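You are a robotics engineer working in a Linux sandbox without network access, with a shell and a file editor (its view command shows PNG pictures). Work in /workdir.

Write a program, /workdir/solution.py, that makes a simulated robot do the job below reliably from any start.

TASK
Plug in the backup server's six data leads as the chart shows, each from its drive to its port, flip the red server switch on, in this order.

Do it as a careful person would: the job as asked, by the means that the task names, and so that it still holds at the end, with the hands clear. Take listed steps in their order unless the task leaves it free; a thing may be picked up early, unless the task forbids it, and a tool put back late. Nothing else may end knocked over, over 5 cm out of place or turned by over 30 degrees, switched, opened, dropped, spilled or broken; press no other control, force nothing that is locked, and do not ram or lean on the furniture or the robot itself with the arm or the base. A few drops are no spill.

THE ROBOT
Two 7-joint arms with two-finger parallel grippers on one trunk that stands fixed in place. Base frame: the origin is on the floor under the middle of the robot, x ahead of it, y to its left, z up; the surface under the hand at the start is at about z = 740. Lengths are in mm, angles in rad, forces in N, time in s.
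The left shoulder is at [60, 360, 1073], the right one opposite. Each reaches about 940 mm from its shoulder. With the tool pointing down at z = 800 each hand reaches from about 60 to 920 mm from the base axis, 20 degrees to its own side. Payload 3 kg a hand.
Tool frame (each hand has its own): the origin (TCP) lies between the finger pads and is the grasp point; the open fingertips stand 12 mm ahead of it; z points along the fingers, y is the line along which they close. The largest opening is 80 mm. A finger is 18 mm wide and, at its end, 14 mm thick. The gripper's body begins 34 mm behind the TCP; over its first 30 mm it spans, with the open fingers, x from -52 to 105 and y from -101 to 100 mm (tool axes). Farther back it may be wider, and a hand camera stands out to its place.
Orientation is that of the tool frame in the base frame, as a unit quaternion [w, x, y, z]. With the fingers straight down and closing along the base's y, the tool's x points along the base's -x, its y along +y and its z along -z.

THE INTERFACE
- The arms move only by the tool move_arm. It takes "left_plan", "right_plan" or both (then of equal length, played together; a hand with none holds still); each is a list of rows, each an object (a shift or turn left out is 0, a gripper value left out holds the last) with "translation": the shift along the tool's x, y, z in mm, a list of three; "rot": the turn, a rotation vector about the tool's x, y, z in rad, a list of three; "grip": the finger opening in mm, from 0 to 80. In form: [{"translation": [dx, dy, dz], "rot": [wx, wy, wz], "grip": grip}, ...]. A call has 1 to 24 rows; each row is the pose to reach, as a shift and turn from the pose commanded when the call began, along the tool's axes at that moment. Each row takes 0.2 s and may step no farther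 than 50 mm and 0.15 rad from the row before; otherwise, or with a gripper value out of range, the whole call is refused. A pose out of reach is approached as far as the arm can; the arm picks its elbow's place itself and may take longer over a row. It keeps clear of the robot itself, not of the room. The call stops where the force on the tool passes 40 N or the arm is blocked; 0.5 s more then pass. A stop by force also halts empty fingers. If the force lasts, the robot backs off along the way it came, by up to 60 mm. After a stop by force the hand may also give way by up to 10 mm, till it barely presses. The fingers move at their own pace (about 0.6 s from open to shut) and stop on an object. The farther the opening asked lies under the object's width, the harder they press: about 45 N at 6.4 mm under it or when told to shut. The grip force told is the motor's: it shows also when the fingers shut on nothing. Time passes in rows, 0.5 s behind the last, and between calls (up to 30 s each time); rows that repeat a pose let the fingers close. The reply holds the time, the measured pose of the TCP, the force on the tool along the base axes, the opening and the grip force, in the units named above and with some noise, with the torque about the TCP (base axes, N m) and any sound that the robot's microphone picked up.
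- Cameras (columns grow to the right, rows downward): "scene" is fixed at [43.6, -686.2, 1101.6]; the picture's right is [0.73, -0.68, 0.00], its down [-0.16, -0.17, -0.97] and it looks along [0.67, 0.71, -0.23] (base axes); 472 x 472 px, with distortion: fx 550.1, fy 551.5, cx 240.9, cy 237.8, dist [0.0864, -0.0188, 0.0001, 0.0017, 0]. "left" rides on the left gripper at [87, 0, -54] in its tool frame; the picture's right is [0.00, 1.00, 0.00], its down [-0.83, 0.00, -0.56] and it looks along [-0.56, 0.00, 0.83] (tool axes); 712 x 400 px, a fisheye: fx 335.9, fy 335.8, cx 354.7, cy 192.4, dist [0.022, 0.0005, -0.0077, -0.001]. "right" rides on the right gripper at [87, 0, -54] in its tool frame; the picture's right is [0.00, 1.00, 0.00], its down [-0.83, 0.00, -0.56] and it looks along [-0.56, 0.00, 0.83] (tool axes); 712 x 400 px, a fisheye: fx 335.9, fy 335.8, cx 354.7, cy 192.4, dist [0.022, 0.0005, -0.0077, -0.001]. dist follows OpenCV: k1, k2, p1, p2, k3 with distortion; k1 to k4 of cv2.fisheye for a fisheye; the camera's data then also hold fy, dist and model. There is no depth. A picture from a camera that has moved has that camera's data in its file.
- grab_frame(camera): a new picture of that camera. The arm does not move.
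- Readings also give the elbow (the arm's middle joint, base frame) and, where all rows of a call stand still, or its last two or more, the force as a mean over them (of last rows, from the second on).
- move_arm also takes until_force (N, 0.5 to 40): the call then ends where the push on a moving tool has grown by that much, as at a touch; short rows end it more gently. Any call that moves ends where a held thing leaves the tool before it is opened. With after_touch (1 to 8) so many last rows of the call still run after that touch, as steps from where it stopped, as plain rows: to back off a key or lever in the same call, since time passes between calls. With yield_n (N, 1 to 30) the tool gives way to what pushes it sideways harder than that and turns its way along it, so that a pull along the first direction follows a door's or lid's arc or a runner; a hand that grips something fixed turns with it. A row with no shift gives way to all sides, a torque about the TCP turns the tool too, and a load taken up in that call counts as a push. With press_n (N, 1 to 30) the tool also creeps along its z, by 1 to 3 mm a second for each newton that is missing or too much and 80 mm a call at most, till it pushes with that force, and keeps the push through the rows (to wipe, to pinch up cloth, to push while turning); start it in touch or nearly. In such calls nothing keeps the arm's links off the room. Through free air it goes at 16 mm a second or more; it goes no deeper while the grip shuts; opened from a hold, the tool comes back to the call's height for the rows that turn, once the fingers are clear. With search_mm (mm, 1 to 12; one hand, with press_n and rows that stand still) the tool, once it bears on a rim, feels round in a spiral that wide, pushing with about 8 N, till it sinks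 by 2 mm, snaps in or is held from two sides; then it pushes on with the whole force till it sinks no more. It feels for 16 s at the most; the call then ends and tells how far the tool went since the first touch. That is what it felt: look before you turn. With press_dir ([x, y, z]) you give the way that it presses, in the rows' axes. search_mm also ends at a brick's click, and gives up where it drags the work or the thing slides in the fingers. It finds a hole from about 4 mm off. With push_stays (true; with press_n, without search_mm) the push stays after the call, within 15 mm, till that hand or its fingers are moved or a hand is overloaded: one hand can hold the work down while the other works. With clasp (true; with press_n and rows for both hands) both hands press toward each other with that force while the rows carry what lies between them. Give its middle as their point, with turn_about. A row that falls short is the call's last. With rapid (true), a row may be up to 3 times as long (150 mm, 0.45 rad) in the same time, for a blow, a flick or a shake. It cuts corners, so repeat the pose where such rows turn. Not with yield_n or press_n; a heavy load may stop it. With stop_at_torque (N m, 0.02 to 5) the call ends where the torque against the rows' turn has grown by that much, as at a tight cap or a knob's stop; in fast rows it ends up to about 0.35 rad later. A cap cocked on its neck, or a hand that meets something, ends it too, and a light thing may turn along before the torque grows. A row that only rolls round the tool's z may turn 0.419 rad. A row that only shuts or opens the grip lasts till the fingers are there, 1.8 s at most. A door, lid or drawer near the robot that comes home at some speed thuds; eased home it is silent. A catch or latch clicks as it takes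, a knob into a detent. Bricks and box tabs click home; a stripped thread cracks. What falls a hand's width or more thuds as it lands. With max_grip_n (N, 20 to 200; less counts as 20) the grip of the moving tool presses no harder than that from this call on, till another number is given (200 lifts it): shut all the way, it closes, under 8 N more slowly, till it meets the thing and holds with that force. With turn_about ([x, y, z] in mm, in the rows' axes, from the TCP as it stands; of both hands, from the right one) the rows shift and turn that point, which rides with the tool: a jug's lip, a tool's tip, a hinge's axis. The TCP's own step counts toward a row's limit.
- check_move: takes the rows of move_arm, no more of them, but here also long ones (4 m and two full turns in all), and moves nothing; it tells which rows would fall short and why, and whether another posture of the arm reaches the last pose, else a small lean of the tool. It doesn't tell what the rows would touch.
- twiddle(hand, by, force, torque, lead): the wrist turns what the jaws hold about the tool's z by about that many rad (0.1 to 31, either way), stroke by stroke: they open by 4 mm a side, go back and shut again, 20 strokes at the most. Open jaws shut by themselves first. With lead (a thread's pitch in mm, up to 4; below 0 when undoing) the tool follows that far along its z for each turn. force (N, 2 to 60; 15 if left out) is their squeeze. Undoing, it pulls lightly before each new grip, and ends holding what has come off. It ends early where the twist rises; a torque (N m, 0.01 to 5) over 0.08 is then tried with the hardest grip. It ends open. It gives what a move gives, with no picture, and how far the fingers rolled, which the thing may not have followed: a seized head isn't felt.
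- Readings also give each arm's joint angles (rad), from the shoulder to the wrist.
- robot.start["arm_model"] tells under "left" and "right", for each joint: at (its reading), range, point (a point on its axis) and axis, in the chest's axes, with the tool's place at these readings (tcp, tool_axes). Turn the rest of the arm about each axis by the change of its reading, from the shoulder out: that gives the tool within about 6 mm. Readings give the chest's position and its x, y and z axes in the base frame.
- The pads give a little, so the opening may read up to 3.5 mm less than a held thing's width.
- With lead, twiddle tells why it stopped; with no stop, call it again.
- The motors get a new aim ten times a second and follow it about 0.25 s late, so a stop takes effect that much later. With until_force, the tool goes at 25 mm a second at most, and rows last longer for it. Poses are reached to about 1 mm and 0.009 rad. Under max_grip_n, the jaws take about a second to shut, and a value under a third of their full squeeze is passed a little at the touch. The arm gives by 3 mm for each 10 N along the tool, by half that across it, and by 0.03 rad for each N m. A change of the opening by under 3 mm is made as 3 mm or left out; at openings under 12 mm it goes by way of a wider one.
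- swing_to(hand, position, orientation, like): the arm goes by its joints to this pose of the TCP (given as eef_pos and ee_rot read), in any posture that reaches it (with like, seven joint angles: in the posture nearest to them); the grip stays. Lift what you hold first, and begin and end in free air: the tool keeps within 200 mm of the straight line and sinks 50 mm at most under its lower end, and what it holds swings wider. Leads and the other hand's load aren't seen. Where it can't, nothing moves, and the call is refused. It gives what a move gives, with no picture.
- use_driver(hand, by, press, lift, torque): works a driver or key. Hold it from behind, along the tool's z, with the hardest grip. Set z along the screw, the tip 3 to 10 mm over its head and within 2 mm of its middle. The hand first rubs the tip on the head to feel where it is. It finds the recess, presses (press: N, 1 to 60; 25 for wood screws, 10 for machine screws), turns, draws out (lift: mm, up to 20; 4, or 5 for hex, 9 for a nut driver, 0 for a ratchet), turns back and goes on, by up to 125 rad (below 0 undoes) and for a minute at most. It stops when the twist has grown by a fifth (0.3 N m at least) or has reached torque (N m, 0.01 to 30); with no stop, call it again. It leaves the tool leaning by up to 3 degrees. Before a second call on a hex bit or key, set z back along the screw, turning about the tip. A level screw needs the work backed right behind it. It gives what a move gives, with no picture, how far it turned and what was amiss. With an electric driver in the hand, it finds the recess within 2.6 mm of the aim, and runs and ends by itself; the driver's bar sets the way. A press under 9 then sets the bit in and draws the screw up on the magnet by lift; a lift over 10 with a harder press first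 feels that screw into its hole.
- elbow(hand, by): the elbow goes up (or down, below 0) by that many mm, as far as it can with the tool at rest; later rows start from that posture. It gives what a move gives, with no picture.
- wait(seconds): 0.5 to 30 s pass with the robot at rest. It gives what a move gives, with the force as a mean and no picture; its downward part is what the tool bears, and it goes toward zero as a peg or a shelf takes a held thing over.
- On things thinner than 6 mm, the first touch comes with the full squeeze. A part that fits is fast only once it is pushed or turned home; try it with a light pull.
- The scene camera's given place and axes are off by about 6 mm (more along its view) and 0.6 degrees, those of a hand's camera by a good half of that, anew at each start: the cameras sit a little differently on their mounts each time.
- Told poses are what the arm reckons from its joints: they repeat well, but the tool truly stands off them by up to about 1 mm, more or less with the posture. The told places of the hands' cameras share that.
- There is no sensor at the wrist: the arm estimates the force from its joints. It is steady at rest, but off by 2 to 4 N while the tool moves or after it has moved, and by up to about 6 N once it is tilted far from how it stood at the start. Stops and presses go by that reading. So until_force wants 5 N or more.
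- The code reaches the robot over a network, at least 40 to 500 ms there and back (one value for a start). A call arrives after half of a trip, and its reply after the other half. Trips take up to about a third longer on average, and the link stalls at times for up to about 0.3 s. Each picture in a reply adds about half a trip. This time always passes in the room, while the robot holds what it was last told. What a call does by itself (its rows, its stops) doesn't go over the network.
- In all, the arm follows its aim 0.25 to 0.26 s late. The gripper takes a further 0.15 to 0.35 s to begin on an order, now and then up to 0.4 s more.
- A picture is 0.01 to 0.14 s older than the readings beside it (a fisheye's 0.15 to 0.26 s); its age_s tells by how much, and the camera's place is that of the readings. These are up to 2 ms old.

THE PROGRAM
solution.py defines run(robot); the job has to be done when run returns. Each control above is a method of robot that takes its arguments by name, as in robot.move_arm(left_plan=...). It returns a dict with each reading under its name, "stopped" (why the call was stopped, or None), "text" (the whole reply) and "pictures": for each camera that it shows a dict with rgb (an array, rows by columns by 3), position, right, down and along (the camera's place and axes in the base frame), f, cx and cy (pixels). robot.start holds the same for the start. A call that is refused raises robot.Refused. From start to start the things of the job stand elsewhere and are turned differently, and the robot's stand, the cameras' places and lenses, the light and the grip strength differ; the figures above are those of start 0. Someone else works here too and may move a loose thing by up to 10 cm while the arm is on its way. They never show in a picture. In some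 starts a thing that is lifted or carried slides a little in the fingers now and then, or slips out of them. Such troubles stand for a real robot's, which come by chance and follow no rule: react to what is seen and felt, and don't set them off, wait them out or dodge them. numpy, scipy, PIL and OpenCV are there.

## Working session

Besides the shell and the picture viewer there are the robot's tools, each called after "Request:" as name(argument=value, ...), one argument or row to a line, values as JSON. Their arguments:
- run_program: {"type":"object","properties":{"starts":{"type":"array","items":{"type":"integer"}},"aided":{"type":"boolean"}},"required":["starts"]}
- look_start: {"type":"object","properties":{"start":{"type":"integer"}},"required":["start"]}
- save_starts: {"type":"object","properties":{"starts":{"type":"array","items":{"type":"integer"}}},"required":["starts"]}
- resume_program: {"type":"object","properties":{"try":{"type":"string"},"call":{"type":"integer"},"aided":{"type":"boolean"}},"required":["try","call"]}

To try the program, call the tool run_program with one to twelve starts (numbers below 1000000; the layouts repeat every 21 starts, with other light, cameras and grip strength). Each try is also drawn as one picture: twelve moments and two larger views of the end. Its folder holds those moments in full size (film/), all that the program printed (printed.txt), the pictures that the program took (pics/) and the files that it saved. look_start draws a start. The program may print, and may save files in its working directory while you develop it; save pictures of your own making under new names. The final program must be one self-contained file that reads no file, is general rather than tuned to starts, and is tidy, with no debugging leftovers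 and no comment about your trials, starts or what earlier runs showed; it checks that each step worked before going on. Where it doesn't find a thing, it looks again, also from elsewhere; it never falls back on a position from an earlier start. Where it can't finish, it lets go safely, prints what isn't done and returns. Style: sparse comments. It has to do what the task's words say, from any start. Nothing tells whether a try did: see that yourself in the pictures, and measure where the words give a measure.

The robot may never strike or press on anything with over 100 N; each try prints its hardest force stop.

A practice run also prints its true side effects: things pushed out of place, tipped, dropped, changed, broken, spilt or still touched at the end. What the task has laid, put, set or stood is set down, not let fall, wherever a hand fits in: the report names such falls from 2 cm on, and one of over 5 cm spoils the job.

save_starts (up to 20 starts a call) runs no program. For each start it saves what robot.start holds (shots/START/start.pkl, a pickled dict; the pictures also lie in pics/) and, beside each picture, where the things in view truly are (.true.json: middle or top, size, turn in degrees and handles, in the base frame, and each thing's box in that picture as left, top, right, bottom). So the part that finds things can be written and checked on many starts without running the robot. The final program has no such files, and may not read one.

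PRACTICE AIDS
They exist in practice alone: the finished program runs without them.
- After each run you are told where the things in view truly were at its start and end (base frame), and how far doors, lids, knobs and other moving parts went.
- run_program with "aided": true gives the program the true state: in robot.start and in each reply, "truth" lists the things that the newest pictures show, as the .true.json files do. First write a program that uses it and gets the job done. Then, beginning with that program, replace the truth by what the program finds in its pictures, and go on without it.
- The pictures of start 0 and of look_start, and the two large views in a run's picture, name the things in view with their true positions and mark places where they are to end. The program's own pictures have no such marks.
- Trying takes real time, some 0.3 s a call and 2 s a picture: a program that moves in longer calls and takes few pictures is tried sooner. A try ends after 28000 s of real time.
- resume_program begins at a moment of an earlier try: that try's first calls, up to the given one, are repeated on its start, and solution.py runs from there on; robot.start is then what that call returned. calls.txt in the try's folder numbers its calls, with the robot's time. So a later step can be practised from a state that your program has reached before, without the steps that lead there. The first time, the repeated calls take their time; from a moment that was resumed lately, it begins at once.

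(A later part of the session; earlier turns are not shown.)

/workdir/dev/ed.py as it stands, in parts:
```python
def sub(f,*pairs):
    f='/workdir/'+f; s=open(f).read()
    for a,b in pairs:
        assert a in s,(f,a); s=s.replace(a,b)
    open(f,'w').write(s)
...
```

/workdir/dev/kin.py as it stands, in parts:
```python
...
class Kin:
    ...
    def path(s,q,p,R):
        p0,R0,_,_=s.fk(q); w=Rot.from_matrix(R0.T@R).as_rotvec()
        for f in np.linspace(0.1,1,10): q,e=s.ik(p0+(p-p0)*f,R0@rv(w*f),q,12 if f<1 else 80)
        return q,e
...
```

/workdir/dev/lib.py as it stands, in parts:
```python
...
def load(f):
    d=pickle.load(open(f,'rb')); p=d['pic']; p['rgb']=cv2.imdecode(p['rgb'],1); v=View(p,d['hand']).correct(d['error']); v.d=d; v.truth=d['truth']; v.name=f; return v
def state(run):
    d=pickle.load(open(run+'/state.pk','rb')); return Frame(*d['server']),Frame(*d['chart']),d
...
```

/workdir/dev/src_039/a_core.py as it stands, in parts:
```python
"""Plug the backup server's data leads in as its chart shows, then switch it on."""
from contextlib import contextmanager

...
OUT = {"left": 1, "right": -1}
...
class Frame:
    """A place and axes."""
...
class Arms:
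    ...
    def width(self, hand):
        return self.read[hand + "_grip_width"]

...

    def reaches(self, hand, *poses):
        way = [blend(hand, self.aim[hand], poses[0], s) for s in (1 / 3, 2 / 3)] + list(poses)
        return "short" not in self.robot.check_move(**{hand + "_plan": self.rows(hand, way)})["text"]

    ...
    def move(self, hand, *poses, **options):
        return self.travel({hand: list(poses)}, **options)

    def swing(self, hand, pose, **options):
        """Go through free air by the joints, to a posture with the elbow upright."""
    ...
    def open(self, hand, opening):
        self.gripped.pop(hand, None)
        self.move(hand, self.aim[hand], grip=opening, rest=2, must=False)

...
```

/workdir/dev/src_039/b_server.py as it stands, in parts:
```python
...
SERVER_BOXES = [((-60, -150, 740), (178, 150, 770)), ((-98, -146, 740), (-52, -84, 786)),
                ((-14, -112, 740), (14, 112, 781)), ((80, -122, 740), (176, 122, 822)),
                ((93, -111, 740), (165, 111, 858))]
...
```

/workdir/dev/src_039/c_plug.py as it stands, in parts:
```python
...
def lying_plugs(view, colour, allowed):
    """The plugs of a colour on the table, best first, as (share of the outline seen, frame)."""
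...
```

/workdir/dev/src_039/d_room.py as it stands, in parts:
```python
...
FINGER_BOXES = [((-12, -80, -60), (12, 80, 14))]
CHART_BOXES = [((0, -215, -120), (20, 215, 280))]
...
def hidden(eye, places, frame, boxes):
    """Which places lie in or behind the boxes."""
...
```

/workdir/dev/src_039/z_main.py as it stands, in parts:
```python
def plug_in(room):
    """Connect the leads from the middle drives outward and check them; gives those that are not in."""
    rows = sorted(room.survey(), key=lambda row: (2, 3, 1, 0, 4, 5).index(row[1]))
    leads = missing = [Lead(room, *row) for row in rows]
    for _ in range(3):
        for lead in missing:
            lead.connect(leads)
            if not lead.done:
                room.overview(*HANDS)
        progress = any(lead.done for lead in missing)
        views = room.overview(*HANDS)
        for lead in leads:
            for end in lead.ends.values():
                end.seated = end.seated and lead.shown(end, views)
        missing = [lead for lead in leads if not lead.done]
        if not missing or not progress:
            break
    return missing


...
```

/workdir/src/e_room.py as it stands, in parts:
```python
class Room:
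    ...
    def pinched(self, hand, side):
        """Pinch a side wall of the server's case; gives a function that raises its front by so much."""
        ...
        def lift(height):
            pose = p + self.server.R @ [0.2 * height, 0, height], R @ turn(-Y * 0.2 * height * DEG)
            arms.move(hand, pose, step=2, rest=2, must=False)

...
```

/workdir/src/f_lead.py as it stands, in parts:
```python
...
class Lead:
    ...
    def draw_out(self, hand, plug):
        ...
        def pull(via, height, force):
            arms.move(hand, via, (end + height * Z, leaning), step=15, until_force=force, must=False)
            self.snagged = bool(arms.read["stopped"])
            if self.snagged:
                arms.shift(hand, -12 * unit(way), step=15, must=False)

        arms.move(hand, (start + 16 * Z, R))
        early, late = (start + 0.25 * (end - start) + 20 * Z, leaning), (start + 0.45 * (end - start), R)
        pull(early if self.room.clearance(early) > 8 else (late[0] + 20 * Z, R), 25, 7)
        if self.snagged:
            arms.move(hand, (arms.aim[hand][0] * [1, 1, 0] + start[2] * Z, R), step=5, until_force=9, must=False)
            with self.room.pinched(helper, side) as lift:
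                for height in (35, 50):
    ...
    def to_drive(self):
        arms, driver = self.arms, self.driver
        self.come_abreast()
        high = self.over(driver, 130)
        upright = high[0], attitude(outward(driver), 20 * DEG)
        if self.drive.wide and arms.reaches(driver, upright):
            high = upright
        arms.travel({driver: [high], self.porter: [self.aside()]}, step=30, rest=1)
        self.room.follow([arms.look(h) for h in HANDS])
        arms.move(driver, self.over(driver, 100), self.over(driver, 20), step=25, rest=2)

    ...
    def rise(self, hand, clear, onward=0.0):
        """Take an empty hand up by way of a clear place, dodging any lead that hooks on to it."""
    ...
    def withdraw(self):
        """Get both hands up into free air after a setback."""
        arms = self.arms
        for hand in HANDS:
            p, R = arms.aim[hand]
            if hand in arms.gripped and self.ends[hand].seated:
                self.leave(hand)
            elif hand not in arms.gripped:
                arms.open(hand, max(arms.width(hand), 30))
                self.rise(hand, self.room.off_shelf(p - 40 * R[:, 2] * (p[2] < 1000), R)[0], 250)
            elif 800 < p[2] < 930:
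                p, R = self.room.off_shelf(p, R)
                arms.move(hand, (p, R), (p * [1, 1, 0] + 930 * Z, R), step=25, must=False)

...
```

```bash
cd /workdir && python3 - <<'E'
exec(open('dev/ed.py').read())
sub('src/f_lead.py',
 ("arms.open(hand, max(arms.width(hand), 30))","arms.open(hand, np.clip(arms.width(hand), 30, 80))"),
 ("        if self.drive.wide and arms.reaches(driver, upright):","        if self.drive.wide and arms.reaches(driver, (upright[0] + 15 * X, upright[1])):"),
 ("            elif 800 < p[2] < 930:","""            elif arms.outstretched(hand):
                arms.swing(hand, (p + [-70, 40 * OUT[hand], 30], R))
            elif 800 < p[2] < 930:"""),
 ("""        if self.snagged:
            arms.move(hand, (arms.aim[hand][0] * [1, 1, 0] + start[2] * Z, R), step=5, until_force=9, must=False)
            with self.room.pinched(helper, side) as lift:
                for height in (35, 50):
                    if self.snagged:
                        lift(height)
                        pull(late, 0, 9)
            self.rise(helper, arms.aim[helper][0] + 20 * Z)
""","""        if self.snagged:
            arms.move(hand, (arms.aim[hand][0] * [1, 1, 0] + start[2] * Z, R), step=5, until_force=9, must=False)
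            with suppress(Setback), self.room.pinched(helper, side) as lift:
                for height in (35, 50):
                    if self.snagged:
                        lift(height)
                        pull(late, 0, 9)
            self.rise(helper, arms.aim[helper][0] + 20 * Z)
"""))
sub('src/a_core.py',("from contextlib import contextmanager","from contextlib import contextmanager, suppress"),
 ("    def reaches(self, hand, *poses):",'''    def outstretched(self, hand):
        """Whether an elbow is so straight that only a swing bends it again."""
        return self.read[hand + "_joint angles"][3] < 0.55

    def reaches(self, hand, *poses):'''))
sub('src/z_main.py',("(2, 3, 1, 0, 4, 5)","(3, 4, 2, 1, 0, 5)"))
E
cat dev/lib.py; cat > dev/wev.py <<'E'
exec(open('/workdir/dev/lib.py').read())
import os,multiprocessing as mp
EDGE={}
def job(f):
    r=os.path.dirname(f); st=pickle.load(open(r+'/state.pk','rb')); v=load(f); d=pickle.load(open(f,'rb'))
    tr=[t for t in d['truth'] or [] if t['name']=='white plug' and t['centre'][2]<770]
    server,chart=Frame(*st['server']),Frame(*st['chart']); off,ax=st['mount'][d['hand']]; R=v.told[1]@ax.T; tool=Frame(v.told[0]-R@off,R)
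    def allowed(pl):
        free=(pl[...,0]>300)&(pl[...,0]<900)&(pl[...,1]<500)&(pl[...,1]>-600)
        return free&~np.any([hidden(v.pos,pl,*s) for s in ((server,SERVER_BOXES),(chart,CHART_BOXES),(tool,FINGER_BOXES))],0)
    out=[]
    for s,p in lying_plugs(v,'white',allowed):
        e=min([np.linalg.norm((p.origin-t['centre'])[:2]) for t in tr]+[999])
        out.append((float(s),float(e),p.origin.round().tolist()))
    return f,out
if len(sys.argv)>2: exec(open(sys.argv[2]).read())
fs=[f for r in sorted(glob.glob('runs/03[79]*')+glob.glob('runs/04[03]*')) for f in sorted(glob.glob(r+'/*_wsearch.pk'))[:10]+sorted(glob.glob(r+'/*_wpick.pk')+glob.glob(r+'/*_whome_in.pk'))[:6]]
with mp.Pool(2) as P: res=P.map(job,fs)
pickle.dump(res,open(sys.argv[1],'wb'))
T=np.array([s for f,o in res for s,e,p in o if e<12]); F=np.array([s for f,o in res for s,e,p in o if e>30])
print(len(fs),'pics'); b=[0.3,0.4,0.5,0.6,0.7,0.8,0.9,1.1]; print('true ',np.histogram(T,b)[0]); print('false',np.histogram(F,b)[0])
E
time python3 dev/wev.py v/w0.pk
```

```text
import glob,pickle,time,sys,os
exec(''.join(open(f).read() for f in sorted(glob.glob('/workdir/src/*.py'))))
np.set_printoptions(precision=2,suppress=True,linewidth=170)
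def old(f,h=None): return View(pickle.load(open(f,'rb'))['pic'],h)

def load(f):
    d=pickle.load(open(f,'rb')); p=d['pic']; p['rgb']=cv2.imdecode(p['rgb'],1); v=View(p,d['hand']).correct(d['error']); v.d=d; v.truth=d['truth']; v.name=f; return v
def state(run):
    d=pickle.load(open(run+'/state.pk','rb')); return Frame(*d['server']),Frame(*d['chart']),d
def montage(ims,cols,out='v/a.png'):
    h=max(i.shape[0] for i in ims); w=max(i.shape[1] for i in ims)
    ims=[np.pad(i,((0,h-i.shape[0]),(0,w-i.shape[1]),(0,0))) for i in ims]
    while len(ims)%cols: ims.append(np.zeros_like(ims[0]))
    cv2.imwrite(out,np.vstack([np.hstack(ims[i:i+cols]) for i in range(0,len(ims),cols)])[...,::-1])
def shown(v,s=1):
    im=cv2.resize(np.ascontiguousarray(v.rgb[::-1,::-1]),None,fx=s,fy=s,interpolation=cv2.INTER_AREA); cv2.putText(im,v.name.split('/')[-1][:-3],(5,16),0,0.5,(255,255,0),1); return im
def draw(v,plug,half=60,s=3,img=None,col=(255,0,255)):
    c=v.project(plug.origin); x0,y0=np.clip((c-half).astype(int),0,np.array(v.rgb.shape[1::-1])-2*half)
    src=v.rgb if img is None else np.repeat((img*255).astype(np.uint8)[...,None],3,2)
    im=cv2.resize(src[y0:y0+2*half,x0:x0+2*half],None,fx=s,fy=s,interpolation=cv2.INTER_CUBIC)
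    for p in v.project(plug_outline(v,plug,True)[0]): cv2.circle(im,tuple((((p-[x0,y0])+.5)*s-.5).round().astype(int).tolist()),1,col,-1)
    return np.ascontiguousarray(im[::-1,::-1])
def versus(plug,truth,colour):
    ts=[t for t in truth or [] if t['name']==colour+' plug']
    if not ts: return 'no truth'
    c=plug(0.5*Z); t=min(ts,key=lambda t:np.linalg.norm(t['centre']-c)); w=plug.R[:,0]
    return f"d{(c-t['centre']).round(1)} yaw{wrap(np.arctan2(w[1],w[0])-t['yaw']*DEG,np.pi)/DEG:.0f} tilt{np.arccos(-plug.R[2,2])/DEG:.0f}/{t['tilt']}"
156 pics
true  [ 9 14 25 37 60 64 17]
false [ 69 136 160  71  35   3   0]
real	1m19.432s
user	2m28.161s
sys	0m2.354s
```

```bash
cd /workdir; ls; wc -l src/*.py; cat dev/build.sh; cat dev/full.py; cat dev/ov.sh
```

```text
__pycache__
dev
pics
runs
shots
solution.py
src
start0
v
  325 src/a_core.py
  215 src/b_server.py
  199 src/c_plug.py
   55 src/d_room.py
  134 src/e_room.py
  570 src/f_lead.py
   36 src/z_main.py
 1534 total
#!/bin/bash
cd /workdir; cat src/*.py dev/rec.py "$@" > solution.py; python3 -m py_compile solution.py
_sw=Room.switch_on
def _switch(self):
    r=_sw(self)
    if self.arms.robot.start.get('truth'):
        self.view_from('right',*self.server((-120,-150,900),(-260,-260,740)),straight=False)
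        print('switch truth',[t.get('now') for t in things('red server switch')],len(TRUTH[0])); self.park('right')
    return r
Room.switch_on=_switch
_run=run
def run(robot):
    try: _run(robot)
    except Exception: print(_tb.format_exc()[-900:])
#!/bin/bash
# overview of runs: dev/ov.sh 037
cd /workdir; for d in runs/$1*; do echo "== $d"; grep -n -E "# (LEAD|SETBACK|SHOWN.*False)|MOVED|leant|would meet|heard: (pop|thud)|stopped.*(limit|blocked|asked)" $d/log.txt | grep -v "switch_on" | sed -E 's/el\[[^]]*\] q\[[^]]*\]//; s/stops so far[^|]*//; s/; the commanded pose.*//; s/\(the readings[^)]*\)//' | cut -c1-210 | awk '/LEAD/{sub(/ +# LEAD /,""); printf "%s ",$0; n=1; next} {if(n)print ""; n=0; print} END{print ""}' | head -${2:-40}; done
```

```bash
cd /workdir; cat src/a_core.py src/z_main.py
```

```text
"""Plug the backup server's data leads in as its chart shows, then switch it on."""
from contextlib import contextmanager, suppress

import cv2
import numpy as np
from scipy.ndimage import map_coordinates
from scipy.optimize import linear_sum_assignment
from scipy.spatial.transform import Rotation

cv2.setNumThreads(1)

X, Y, Z = np.eye(3)
DEG = np.pi / 180
HANDS = ("left", "right")
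OUT = {"left": 1, "right": -1}
OTHER = {"left": "right", "right": "left"}
TABLE = 740.0
HUES = {"red": 0, "yellow": 48, "green": 128, "blue": 218, "purple": 276}


class Setback(Exception):
    """A step did not work, and the state has to be looked at anew."""


def unit(v):
    v = np.asarray(v, float)
    return v / (np.linalg.norm(v, axis=-1, keepdims=True) + 1e-12)


def turn(v):
    return Rotation.from_rotvec(v).as_matrix()


def rotvec(R):
    return Rotation.from_matrix(R).as_rotvec()


def wrap(angle, period=2 * np.pi):
    return (angle + period / 2) % period - period / 2


def attitude(heading, lean=0.0):
    """Fingers down, leaning toward the camera's side, which at heading 0 faces the robot."""
    return turn(Z * heading) @ turn(-Y * lean) @ np.diag([-1.0, 1.0, -1.0])


def outward(hand, degrees=90):
    """The heading that turns a hand's camera so far toward its own side."""
    return -OUT[hand] * degrees * DEG


def heading_of(R):
    return np.arctan2(-R[0, 1], R[1, 1])


def spread_of(hand, R):
    """How far a hand's camera is turned toward its own side, in degrees, along the wrist's range."""
    return wrap(-OUT[hand] * heading_of(R) / DEG - 80, 360) + 80


def bearing(hand, wrist):
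    """How far an arm is turned inward at its shoulder."""
    return np.arctan2(360 - OUT[hand] * wrist[1], wrist[0] - 60)


def blend(hand, a, b, s):
    """A pose part of the way from a to b that keeps within the wrist's range."""
    ha, hb = (outward(hand, spread_of(hand, R)) for R in (a[1], b[1]))
    Ra, Rb = turn(-Z * ha) @ a[1], turn(-Z * hb) @ b[1]
    R = turn(Z * (ha + s * (hb - ha))) @ Ra @ turn(s * rotvec(Ra.T @ Rb))
    return a[0] + s * (b[0] - a[0]), R


def sample(image, uv):
    """Values at pixel places of any shape; zero outside the picture."""
    at = [uv[..., 1], uv[..., 0]]
    if image.ndim == 2:
        return map_coordinates(image, at, order=1)
    return np.stack([map_coordinates(image[..., k], at, order=1) for k in range(image.shape[2])], -1)


def hue_map(rgb, colour):
    """How much each pixel looks like a coloured lead, from 0 to 1."""
    hsv = cv2.cvtColor(rgb.astype(np.float32) / 255, cv2.COLOR_RGB2HSV)
    near = np.clip((30 - abs(wrap(hsv[..., 0] - HUES[colour], 360))) / 10, 0, 1)
    return near * np.clip((hsv[..., 1] - 0.25) / 0.3, 0, 1) * np.clip((hsv[..., 2] - 0.05) / 0.05, 0, 1)


class Frame:
    """A place and axes."""

    def __init__(self, origin, R):
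        self.origin, self.R = np.asarray(origin, float), R

    def __call__(self, *points):
        return np.asarray(points if len(points) > 1 else points[0], float) @ self.R.T + self.origin

    def local(self, points):
        return (points - self.origin) @ self.R

    def carry(self, inner):
        """A frame that is given in this one's axes."""
        return Frame(self(inner.origin), self.R @ inner.R)

    def inner(self, outer):
        return Frame(self.local(outer.origin), self.R.T @ outer.R)

    def nudged(self, shift, spin):
        return Frame(self.origin + shift, turn(spin) @ self.R)

    @property
    def yaw(self):
        return heading_of(self.R)


class View:
    """A picture with its camera."""

    def __init__(self, picture, hand=None):
        self.rgb = np.asarray(picture["rgb"])
        self.hand = hand
        u, _, vt = np.linalg.svd(np.array([picture[k] for k in ("right", "down", "along")], float).T)
        self.told = np.array(picture["position"], float), u @ vt
        self.pos, self.R = self.told
        self.f = np.array([picture["f"], picture.get("fy", picture["f"])])
        self.c = np.array([picture["cx"], picture["cy"]])
        self.k = np.array(picture.get("dist", np.zeros(5)), float)
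        self.fisheye = picture.get("model") == "fisheye"

    def correct(self, error):
        pos, R = self.told
        self.pos, self.R = pos + R @ error[:3], R @ turn(error[3:])
        return self

    def pixel(self, q):
        k = self.k
        if self.fisheye:
            r = np.hypot(q[..., 0], q[..., 1]) + 1e-9
            t = np.minimum(np.arctan2(r, q[..., 2]), 1.4)
            s = t * t
            gain = t * (1 + s * (k[0] + s * (k[1] + s * (k[2] + s * k[3])))) / r
            return q[..., :2] * gain[..., None] * self.f + self.c
        m = q[..., :2] / np.maximum(q[..., 2:], 1.0)
        s = np.minimum((m * m).sum(-1, keepdims=True), 1.0)
        return m * (1 + s * (k[0] + s * k[1])) * self.f + self.c

    def project(self, points):
        return self.pixel((np.asarray(points, float) - self.pos) @ self.R)

    def rays(self, uv):
        """The directions in which a fisheye's pixels look."""
        m, k = (uv - self.c) / self.f, self.k
        t = d = np.linalg.norm(m, axis=-1, keepdims=True) + 1e-9
        for _ in range(4):
            s = t * t
            t = d / (1 + s * (k[0] + s * (k[1] + s * (k[2] + s * k[3]))))
        return np.concatenate([m * np.sin(t) / d, np.cos(t)], -1) @ self.R.T

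    def slope(self, points):
        """Pixels moved per mm along the base axes, for each point: n x 3 x 2."""
        return (self.project(points[:, None] + 0.1 * np.eye(3)) - self.project(points)[:, None]) / 0.1

    def inside(self, uv, margin=4):
        h, w = self.rgb.shape[:2]
        return (uv > margin).all(-1) & (uv < [w - 1 - margin, h - 1 - margin]).all(-1)

    def flat(self, corner, across, down, size, image=None):
        """The picture as it would lie on a plane."""
        cols, rows = np.meshgrid(np.arange(size[0]), np.arange(size[1]))
        uv = self.project(corner + cols[..., None] * across + rows[..., None] * down).astype(np.float32)
        return cv2.remap(self.rgb if image is None else image, uv[..., 0], uv[..., 1], cv2.INTER_LINEAR)


class Arms:
    """Moves, readings and pictures of both hands."""

    def __init__(self, robot):
        self.robot = robot
        self.read = robot.start
        self.aim = {h: self.pose(h) for h in HANDS}
        self.error = {h: np.zeros(6) for h in HANDS}
        self.gripped = {}
        self.sounds = []
        self.mount = {}
        for h in HANDS:
            view = View(robot.start["pictures"][h])
            p, R = self.pose(h)
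            self.mount[h] = R.T @ (view.pos - p), R.T @ view.R

    def pose(self, hand):
        w, x, y, z = self.read[hand + "_ee_rot"]
        return np.array(self.read[hand + "_eef_pos"], float), Rotation.from_quat([x, y, z, w]).as_matrix()

    def width(self, hand):
        return self.read[hand + "_grip_width"]

    def call(self, name, **arguments):
        try:
            self.read = getattr(self.robot, name)(**arguments)
        except self.robot.Refused as why:
            raise Setback(f"{name} was refused: {why}")
        self.sounds += [line for line in self.read["text"].split("\n") if line.startswith("heard")]
        return not self.read["stopped"] and "short by" not in self.read["text"]

    def settle(self, *hands):
        """Take the measured poses as the commanded ones, as the robot does after a stop."""
        for h in hands:
            self.aim[h] = self.pose(h)

    def heard(self, sound, since):
        return any(sound in line for line in self.sounds[since:])

    def check_hold(self):
        slipped = [h for h, width in self.gripped.items() if self.width(h) < min(width - 3, 8) or self.width(h) < 1]
        self.gripped = {h: self.width(h) for h in self.gripped if self.width(h) >= 1}
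        if slipped:
            raise Setback(f"the plug slipped out of the {slipped[0]} hand")

    def force(self, hand):
        return np.array(self.read[hand + "_wrist_force"], float)

    def outstretched(self, hand):
        """Whether an elbow is so straight that only a swing bends it again."""
        return self.read[hand + "_joint angles"][3] < 0.55

    def reaches(self, hand, *poses):
        way = [blend(hand, self.aim[hand], poses[0], s) for s in (1 / 3, 2 / 3)] + list(poses)
        return "short" not in self.robot.check_move(**{hand + "_plan": self.rows(hand, way)})["text"]

    def rows(self, hand, poses):
        p0, R0 = self.aim[hand]
        return [{"translation": (R0.T @ (p - p0)).tolist(), "rot": rotvec(R0.T @ R).tolist()} for p, R in poses]

    def travel(self, paths, step=45.0, grip=None, rest=0, must=True, **options):
        """Take the hands through their lists of poses together; tells whether they arrived."""
        poses = {h: [] for h in paths}
        last = {h: self.aim[h] for h in paths}
        for goals in zip(*paths.values()):
            legs = [(h, last[h], goal) for h, goal in zip(paths, goals)]
            length = max(np.linalg.norm(b[0] - a[0]) for _, a, b in legs)
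            angle = max(np.linalg.norm(rotvec(blend(*leg, s)[1].T @ blend(*leg, s + 0.01)[1]))
                        for leg in legs for s in (0, 0.5, 0.99)) * 100
            n = int(max(length / step, angle / 0.14)) + 1
            for h, a, b in legs:
                poses[h] += [blend(h, a, b, (i + 1) / n) for i in range(n)]
                last[h] = b
        total = len(poses[h]) + rest
        size = -(-total // -(-total // 20))
        for first in range(0, total, size):
            part = {h: (poses[h] + [last[h]] * rest)[first:first + size] for h in paths}
            plans = {h + "_plan": self.rows(h, part[h]) for h in paths}
            if grip is not None:
                for plan in plans.values():
                    plan[0]["grip"] = float(grip)
            arrived = self.call("move_arm", **plans, **options)
            self.aim.update({h: part[h][-1] for h in paths})
            if not arrived:
                self.settle(*(HANDS if self.read["stopped"] else paths))
            self.check_hold()
            if not arrived:
                if must:
                    raise Setback(f"a move ended early: {self.read['stopped'] or 'out of reach'}")
                return False
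            for h in paths:
                if OUT[h] * self.read[h + "_elbow"][1] > max(440, OUT[h] * self.aim[h][0][1] + 100):
                    self.call("elbow", hand=h, by=200)
        return True

    def move(self, hand, *poses, **options):
        return self.travel({hand: list(poses)}, **options)

    def swing(self, hand, pose, **options):
        """Go through free air by the joints, to a posture with the elbow upright."""
        p, R = pose
        inward, side = bearing(hand, p - 240 * R[:, 2]), -OUT[hand] * R[1, 2]
        like = [inward, 0, 0, 2.3, side, 1.1, inward - spread_of(hand, R) * DEG - side / 2]
        x, y, z, w = Rotation.from_matrix(R).as_quat()
        try:
            arrived = self.call("swing_to", hand=hand, position=p.tolist(), orientation=[w, x, y, z], like=like)
        except Setback:
            return self.move(hand, pose, must=False, **options)
        self.aim[hand] = pose if arrived else self.pose(hand)
        self.check_hold()
        if self.read["stopped"]:
            raise Setback(f"a swing ended early: {self.read['stopped']}")
        if options or not arrived:
            self.move(hand, pose, must=False, **options)

    def shift(self, hand, by, **options):
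        p, R = self.aim[hand]
        return self.move(hand, (p + by, R), **options)

    def open(self, hand, opening):
        self.gripped.pop(hand, None)
        self.move(hand, self.aim[hand], grip=opening, rest=2, must=False)

    def shut(self, hand):
        self.move(hand, self.aim[hand], grip=0, rest=2, must=False)
        if self.width(hand) >= 1:
            self.gripped[hand] = self.width(hand)
        return self.width(hand)

    def wait(self, seconds):
        self.call("wait", seconds=seconds)
        self.check_hold()

    def look(self, hand):
        picture = self.robot.grab_frame(camera=hand)["pictures"][hand]
        return View(picture, hand).correct(self.error[hand])

    def tool_of(self, view):
        """The frame of the hand that took a picture."""
        offset, axes = self.mount[view.hand]
        R = view.told[1] @ axes.T
        return Frame(view.told[0] - R @ offset, R)

    def facing(self, hand, eye, target):
        """The hand's pose that puts its camera at the eye, looking at the target."""
        along = unit(target - eye)
        right = unit(np.cross(Z, along))
        offset, axes = self.mount[hand]
        R = np.array([right, np.cross(along, right), along]).T @ axes.T
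        return eye - R @ offset, R




def plug_in(room):
    """Connect the leads from the middle drives outward and check them; gives those that are not in."""
    rows = sorted(room.survey(), key=lambda row: (3, 4, 2, 1, 0, 5).index(row[1]))
    leads = missing = [Lead(room, *row) for row in rows]
    for _ in range(3):
        for lead in missing:
            lead.connect(leads)
            if not lead.done:
                room.overview(*HANDS)
        progress = any(lead.done for lead in missing)
        views = room.overview(*HANDS)
        for lead in leads:
            for end in lead.ends.values():
                end.seated = end.seated and lead.shown(end, views)
        missing = [lead for lead in leads if not lead.done]
        if not missing or not progress:
            break
    return missing


def run(robot):
    room = Room(robot)
    try:
        missing = plug_in(room)
        for lead in missing:
            print(f"Not done: the {lead.colour} lead is not plugged in: {lead.trouble}.")
        if missing:
            print("Not done: the switch was left off.")
        elif room.switch_on():
            print("All six leads are plugged in, and the server is on.")
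        else:
            print("Not done: the leads are plugged in, but the switch did not come on.")
    except Setback as why:
        print(f"Not done: {why}. The leads may be incomplete, and the server is not known to be on.")
```

```bash
cd /workdir; sed -n 1,300p src/f_lead.py
```

```text
PROBES = np.array([(0, 0), (3, 0), (-3, 0), (6.5, 0), (-6.5, 0), (0, 1), (0, -1)])


class End:
    """One end of a lead: its socket, and the heading and grip of the hand that serves it."""

    def __init__(self, server, socket):
        self.server, self.socket = server, socket
        self.seated, self.since = False, 0
        self.serve_from(0)

    def serve_from(self, turned):
        """From the side a plug is gripped by its width, from the front by its thickness."""
        self.wide, self.heading = turned != 0, self.server.yaw + turned
        self.width = 16.4 if self.wide else 11.6
        self.grip = grip_frame(self.wide, (50 if self.wide else 47) * DEG)

    def plug(self, height=-SEAT):
        """The plug upright, with its tip so high over the socket's rim."""
        return self.server.carry(Frame(self.socket + (TIP + height) * Z, np.diag([1.0, -1.0, -1.0])))

    def pose(self):
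        return tool_for(self.plug(), self.grip, self.heading)


class Lead:
    """One lead and its way from the table into its sockets, an end in each hand."""

    def __init__(self, room, colour, drive, port):
        self.room, self.arms, self.server, self.colour = room, room.arms, room.server, colour
        self.driver = "left" if drive < 3 else "right"
        self.porter = OTHER[self.driver]
        self.drive, self.port = End(self.server, DRIVES[drive]), End(self.server, PORTS[port])
        self.ends = {self.driver: self.drive, self.porter: self.port}
        self.spot = np.array([np.clip(self.server(-110, 0, 0)[0], 365, 400), 0, 930])
        self.held = {}
        self.caught = set()
        self.empty = {}
        self.shunned = []
        self.snagged = False
        self.trouble = "it does not show in its sockets"

    @property
    def done(self):
        return self.drive.seated and self.port.seated

    def choose_side(self, others):
        """Serve the drive from the side, unless the chart, the arm's reach or another plug forbids it."""
        drive, out = self.drive, OUT[self.driver]
        drive.serve_from(outward(self.driver))
        crowded = any(lead.drive.seated and out * (lead.drive.socket - drive.socket)[1] > 0 for lead in others)
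        p, R = drive.pose()
        if crowded or gap((p, R), self.room.chart, CHART_BOXES) < 6 or not self.arms.reaches(self.driver, (p + [8, 0, 140], R)):
            drive.serve_from(0)

    def ready(self, hand, play=8.5):
        """Whether a hand holds its plug so that it can be put in."""
        end = self.ends[hand]
        if hand not in self.caught or hand not in self.arms.gripped or abs(self.arms.width(hand) - end.width) > 1.4:
            return False
        off = end.grip.inner(self.held[hand])
        return -4 < off.origin[2] < 7 and np.linalg.norm(off.origin[:2]) < play and off.R[2, 2] > np.cos(10 * DEG)

    def on_table(self, view):
        """The lead's plugs that a picture shows on the table, with how sure each is."""
        screens = ((self.server, SERVER_BOXES), (self.room.chart, CHART_BOXES), (self.arms.tool_of(view), FINGER_BOXES))

        def allowed(places):
            free = (places[..., 0] > 300) & (places[..., 0] < 900) & (self.room.inward(places) > 15)
            return free & ~np.any([hidden(view.pos, places, *screen) for screen in screens], 0)

        return [(share, plug) for share, plug in lying_plugs(view, self.colour, allowed) if share > 0.5]

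    def best_pick(self, plugs, hands=HANDS, sure=0.0):
        """The (hand, pose, plug) that is surest and leaves the most room, or None."""
        options = []
        for share, plug in plugs:
            axis = unit(plug.R[:, 2] * [1, 1, 0])
            share -= 0.1 * sum(np.linalg.norm(plug.origin - place) < 15 for place in self.shunned)
            for roll, skew in ((0, 0), (-4, 0), (4, 0), (0, -22), (0, 22)) if share > sure else ():
                R = turn(axis * roll * DEG) @ attitude(np.arctan2(-axis[1], -axis[0]) + skew * DEG)
                pose = plug.origin * [1, 1, 0] + (TABLE + 6) * Z - R[:, 2] * (9 + abs(roll) / 4), R
                room = self.room.clearance(pose)
                for hand in hands:
                    side = np.clip(OUT[hand] * self.server.local(plug.origin)[1], -100, 100)
                    way = np.linalg.norm((pose[0] - self.arms.aim[hand][0])[:2])
                    wrist = spread_of(hand, R) - bearing(hand, pose[0]) / DEG
                    if room > 3 and side > -100 and -112 < wrist < 200:
                        cost = abs(roll) + abs(skew) + min(way, 30) / 4
                        options.append((60 * share + min(room, 15) + side / 10 - cost, hand, pose, plug))
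        for _, hand, pose, plug in sorted(options, key=lambda o: -o[0]):
            if self.arms.reaches(hand, (pose[0] + 80 * Z, pose[1]), pose):
                return hand, pose, plug
        return None

    def search(self):
        plugs = [found for hand in HANDS for found in self.on_table(self.arms.look(hand))]
        for x, y in ((400, 350), (420, 80), (680, 400)):
            for hand in HANDS:
                choice = self.best_pick(plugs, sure=0.8)
                if choice:
                    return choice
                target = np.array([x, y * OUT[hand], TABLE])
                plugs += self.on_table(self.room.view_from(hand, target + [-90, 0, 320], target, straight=False))
                self.room.park(hand)
        choice = self.best_pick(plugs, sure=0.4)
        if choice is None:
            raise Setback(f"no {self.colour} plug was found within reach")
        return choice

    def take(self, hand, pose, plug, least=9.5, most=18.2):
        """Close the last bit of the way and grip; tells whether the hand has something of the right width."""
        arms = self.arms
        arms.move(hand, pose, step=3, rest=1, until_force=12, must=False)
        if np.linalg.norm(arms.pose(hand)[0] - pose[0]) < 4 and least < arms.shut(hand) < most:
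            self.held[hand] = Frame(*pose).inner(plug)
            self.caught.discard(hand)
            return True
        arms.open(hand, 26)
        return False

    def home_in(self, hand, pose, plug):
        """Look at a plug from close above, following it if it has moved; gives the pose and the plug anew."""
        arms, seen = self.arms, None
        arms.swing(hand, (np.array([pose[0][0], np.clip(pose[0][1], -440, 440), 1040]), pose[1]), grip=25)
        for height in (80, 80, 120, 80):
            arms.move(hand, (pose[0] + height * Z, pose[1]), rest=2)
            near = [found for found in self.on_table(arms.look(hand)) if np.linalg.norm(found[1].origin - plug.origin) < 130]
            before, choice = pose, self.best_pick(near, [hand], 0.4)
            if choice:
                seen = pose, plug = choice[1:]
                if np.linalg.norm(pose[0] - before[0]) < 12:
                    break
        if seen is None:
            self.shunned += [plug.origin] * 2
            raise Setback(f"the {self.colour} plug was not seen from close by")
        return seen

    def pick(self):
        """Take one of the plugs off the table: by its body, or by its tail where the fingers have no room."""
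        arms = self.arms
        self.room.park(*HANDS)
        hand, *found = self.search()
        (p, R), plug = self.home_in(hand, *found)
        arms.move(hand, (p + 22 * Z, R), step=30, grip=25 + 14 * abs(R[:, 1] @ plug.R[:, 2]))
        if self.take(hand, (p, R), plug):
            return self.draw_out(hand, plug)

        # A finger that has landed on a neighbouring plug sweeps it aside as it opens.
        if arms.aim[hand][0][2] > p[2] + 4 and self.room.clearance((p, R)) > 12:
            arms.open(hand, 46)
        tail = p - 28 * plug.R[:, 2] * [1, 1, 0] - 1.5 * Z
        if self.room.clearance((tail, R)) > 3:
            arms.move(hand, (p + 22 * Z, R), step=15)
            arms.move(hand, (tail + 22 * Z, R), grip=15, rest=3)
            if self.take(hand, (tail, R), plug, 1, 8):
                return self.draw_out(hand, plug)
        self.shunned.append(plug.origin)
        raise Setback(f"the {self.colour} plug was not taken")

    def draw_out(self, hand, plug):
        """Draw a loop that lies under the server out along the table, if need be from under a raised foot."""
        arms, helper, (p, R) = self.arms, OTHER[hand], self.arms.aim[hand]
        loop = self.server.local(plug(lattice([-50, 0, 50], [0], [-140, -180])))[:, :2]
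        if not self.snagged and not ((loop > SERVER_BOXES[0][0][:2]) & (loop < SERVER_BOXES[0][1][:2])).all(1).any():
            return
        side, start = np.sign(loop[:, 1].mean()), p + 8 * Z
        way = 240 * R[:, 0] * [1, 1, 0]
        way += max(320 - (p + way)[0], 0) * np.array([1, 1.5 * side, 0])

        # The lean keeps the wrist from its stretched posture, where forces read wrongly.
        leaning = attitude(heading_of(R), -20 * DEG)
        end = self.room.off_shelf(start + way, leaning)[0]

        def pull(via, height, force):
            arms.move(hand, via, (end + height * Z, leaning), step=15, until_force=force, must=False)
            self.snagged = bool(arms.read["stopped"])
            if self.snagged:
                arms.shift(hand, -12 * unit(way), step=15, must=False)

        arms.move(hand, (start + 16 * Z, R))
        early, late = (start + 0.25 * (end - start) + 20 * Z, leaning), (start + 0.45 * (end - start), R)
        pull(early if self.room.clearance(early) > 8 else (late[0] + 20 * Z, R), 25, 7)
        if self.snagged:
            arms.move(hand, (arms.aim[hand][0] * [1, 1, 0] + start[2] * Z, R), step=5, until_force=9, must=False)
            with suppress(Setback), self.room.pinched(helper, side) as lift:
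                for height in (35, 50):
                    if self.snagged:
                        lift(height)
                        pull(late, 0, 9)
            self.rise(helper, arms.aim[helper][0] + 20 * Z)
        if self.snagged:
            arms.open(hand, 26)
            self.shunned += [arms.aim[hand][0]] * 3
            raise Setback(f"the {self.colour} lead is stuck under the server")

    def hang_pose(self, hand):
        """Where a hand must be for the lead's other plug to hang at the spot."""
        R = attitude(outward(hand))
        drop = 355 if lean_of(self.held[hand]) > 70 * DEG else 320
        return self.spot + 67 * R[:, 0] + drop * Z, R

    def hoist(self, hand):
        """Lift the lead till it hangs free, and bring it to the spot past the server."""
        arms = self.arms
        (p, R), top = arms.aim[hand], self.hang_pose(hand)
        halfway = blend(hand, (p, R), top, 0.5)[1]
        if p[2] < 800:
            y = OUT[hand] * np.clip(OUT[hand] * p[1], max(240 + OUT[hand] * self.server.origin[1], 200), 400)
            beside = np.array([np.clip(p[0] - 50, self.spot[0], 520), y, 0])
            off = self.room.off_shelf(p + 60 * Z + 50 * R[:, 0] * (p[0] > 380), R)
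            arms.move(hand, off, (beside + 1050 * Z, halfway), (beside + top[0][2] * Z, top[1]), step=30)
        elif p[2] < 1150:
            arms.move(hand, (p + 60 * Z - 30 * X, R), (np.array([min(p[0], 580), p[1], top[0][2]]), halfway), step=25)
        away = arms.aim[hand][0] - self.spot
        if np.linalg.norm(away[:2]) > 120 or abs(arms.aim[hand][0] - top[0])[2] > 30:
            arms.move(hand, top, step=20)

    def circle(self, hand):
        """Three pictures of the spot."""
        eyes = [self.spot + 195 * attitude(outward(hand, degrees))[:, 0] + 55 * Z for degrees in (146, 123, 100)]
        return [self.room.view_from(hand, eye, self.spot + 10 * Z, straight=False) for eye in eyes]

    def hanging(self, hand):
        """The hanging plug, the bend of its cord, and the pictures that show it with their edges."""
        arms, holder = self.arms, OTHER[hand]
        if self.colour == "white" and hand not in self.empty:
            pose = arms.aim[holder]
            arms.shift(holder, 200 * OUT[holder] * Y, step=25)
            self.empty[hand] = self.circle(hand)
            arms.move(holder, pose, step=20, rest=12)
        for enough in (0.68, 0.62, 0.5):
            views = self.circle(hand)
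            if self.colour == "white":
                masks = [(view, change_map(view, before)) for view, before in zip(views, self.empty[hand])]
            else:
                masks = [(view, hue_map(view.rgb, self.colour)) for view in views]
            edges = [(view, edge_map(view, self.colour)) for view in views]
            plug, shares = hanging_plug(masks, edges, self.spot, (60, 60, 48))
            if shares.min() > enough and shares.mean() > enough + 0.09:
                return plug, cord_bend(masks, plug), edges
        self.empty.clear()
        raise Setback(f"the hanging {self.colour} plug was not seen")

    def twist_for(self, hand, plug, bend, reluctance):
        """How the holder should turn the hanging plug: to face the other hand, with the cord bending away from it."""
        grip, holder = self.ends[hand].grip, OTHER[hand]
        options = []
        for sign in (1, -1):
            R = plug.R @ np.diag([sign, sign, 1]) @ grip.R.T
            toward = max(grip_axes(R, grip)[0] @ bend + abs(R[:, 1] @ bend) / 6 - 1, 0)
            for degrees in np.arange(-357, 360, 3):
                facing = spread_of(hand, turn(Z * degrees * DEG) @ R)
                holding = spread_of(holder, self.arms.aim[holder][1]) - OUT[holder] * degrees
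                if 55 < facing < 146 and -64 < holding < 219:
                    strain = abs(facing - 117) / 15 + max(abs(facing - 102) - 38, 0) / 2 + max(abs(holding - 75) - 120, 0) / 15
                    options.append((toward + strain + reluctance * (degrees != 0) + abs(degrees) / 200, degrees * DEG))
        return min(options)[1]

    def present(self, hand):
        """Have the holder bring the hanging plug to the spot, turned to suit this hand."""
        arms, holder = self.arms, OTHER[hand]
        for reluctance in (2, 4, 7, 12, 20):
            plug, bend, sights = self.hanging(hand)
            twist = self.twist_for(hand, plug, bend, reluctance)
            if twist == 0 and np.linalg.norm(plug.origin - self.spot) < 35:
                return plug, sights
            p, R = arms.aim[holder]
            path = []
            # A little lift on the way makes the plug follow the cord's twist.
            for s in np.linspace(0, 1, int(abs(twist) / 0.13) + 5):
                spin = turn(Z * twist * s)
                place = plug.origin + s * (self.spot - plug.origin) + spin @ (p - plug.origin)
                path.append((np.minimum(place, [np.inf, np.inf, 1300]) + 25 * (1 - s) * Z, spin @ R))
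            arms.move(holder, *path, rest=8, must=False)
        raise Setback(f"the {self.colour} plug would not hang to suit")

    def catch(self, hand):
        """Take the plug that hangs from the other hand."""
        arms, grip = self.arms, self.ends[hand].grip
        arms.swing(hand, (self.spot + [30, 200 * OUT[hand], 80], attitude(outward(hand, 120), 35 * DEG)), grip=50)
        for _ in range(2):
            plug, sights = self.present(hand)
            p, R = tool_for(plug, grip, outward(hand, 120))
            arms.swing(hand, (p + 45 * grip_axes(R, grip)[0], R), rest=0)
            view = arms.look(hand)
            plug, shares = fit_plug(sights + [(view, edge_map(view, self.colour))], plug, [3, 3, 3, 0.1, 0.1, 0.2], (4, 3, 2, 2))
            if shares[-1] > 0.6:
                break
        for _ in range(3):
            p, R = tool_for(plug, grip, outward(hand, 120))
            arms.move(hand, (p, R), step=12, rest=3)
            plug = self.between_fingers(hand, plug)
            self.held[hand] = Frame(*arms.pose(hand)).inner(plug)
            off = grip_axes(np.eye(3), grip) @ (self.held[hand].origin - grip.origin)
            if off[0] > -3.5 and abs(off[2]) < 2:
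                break
        if off[0] < -6 or arms.shut(hand) < 1:
            arms.open(hand, 50)
            arms.shift(hand, 60 * grip_axes(R, grip)[0], step=20)
```

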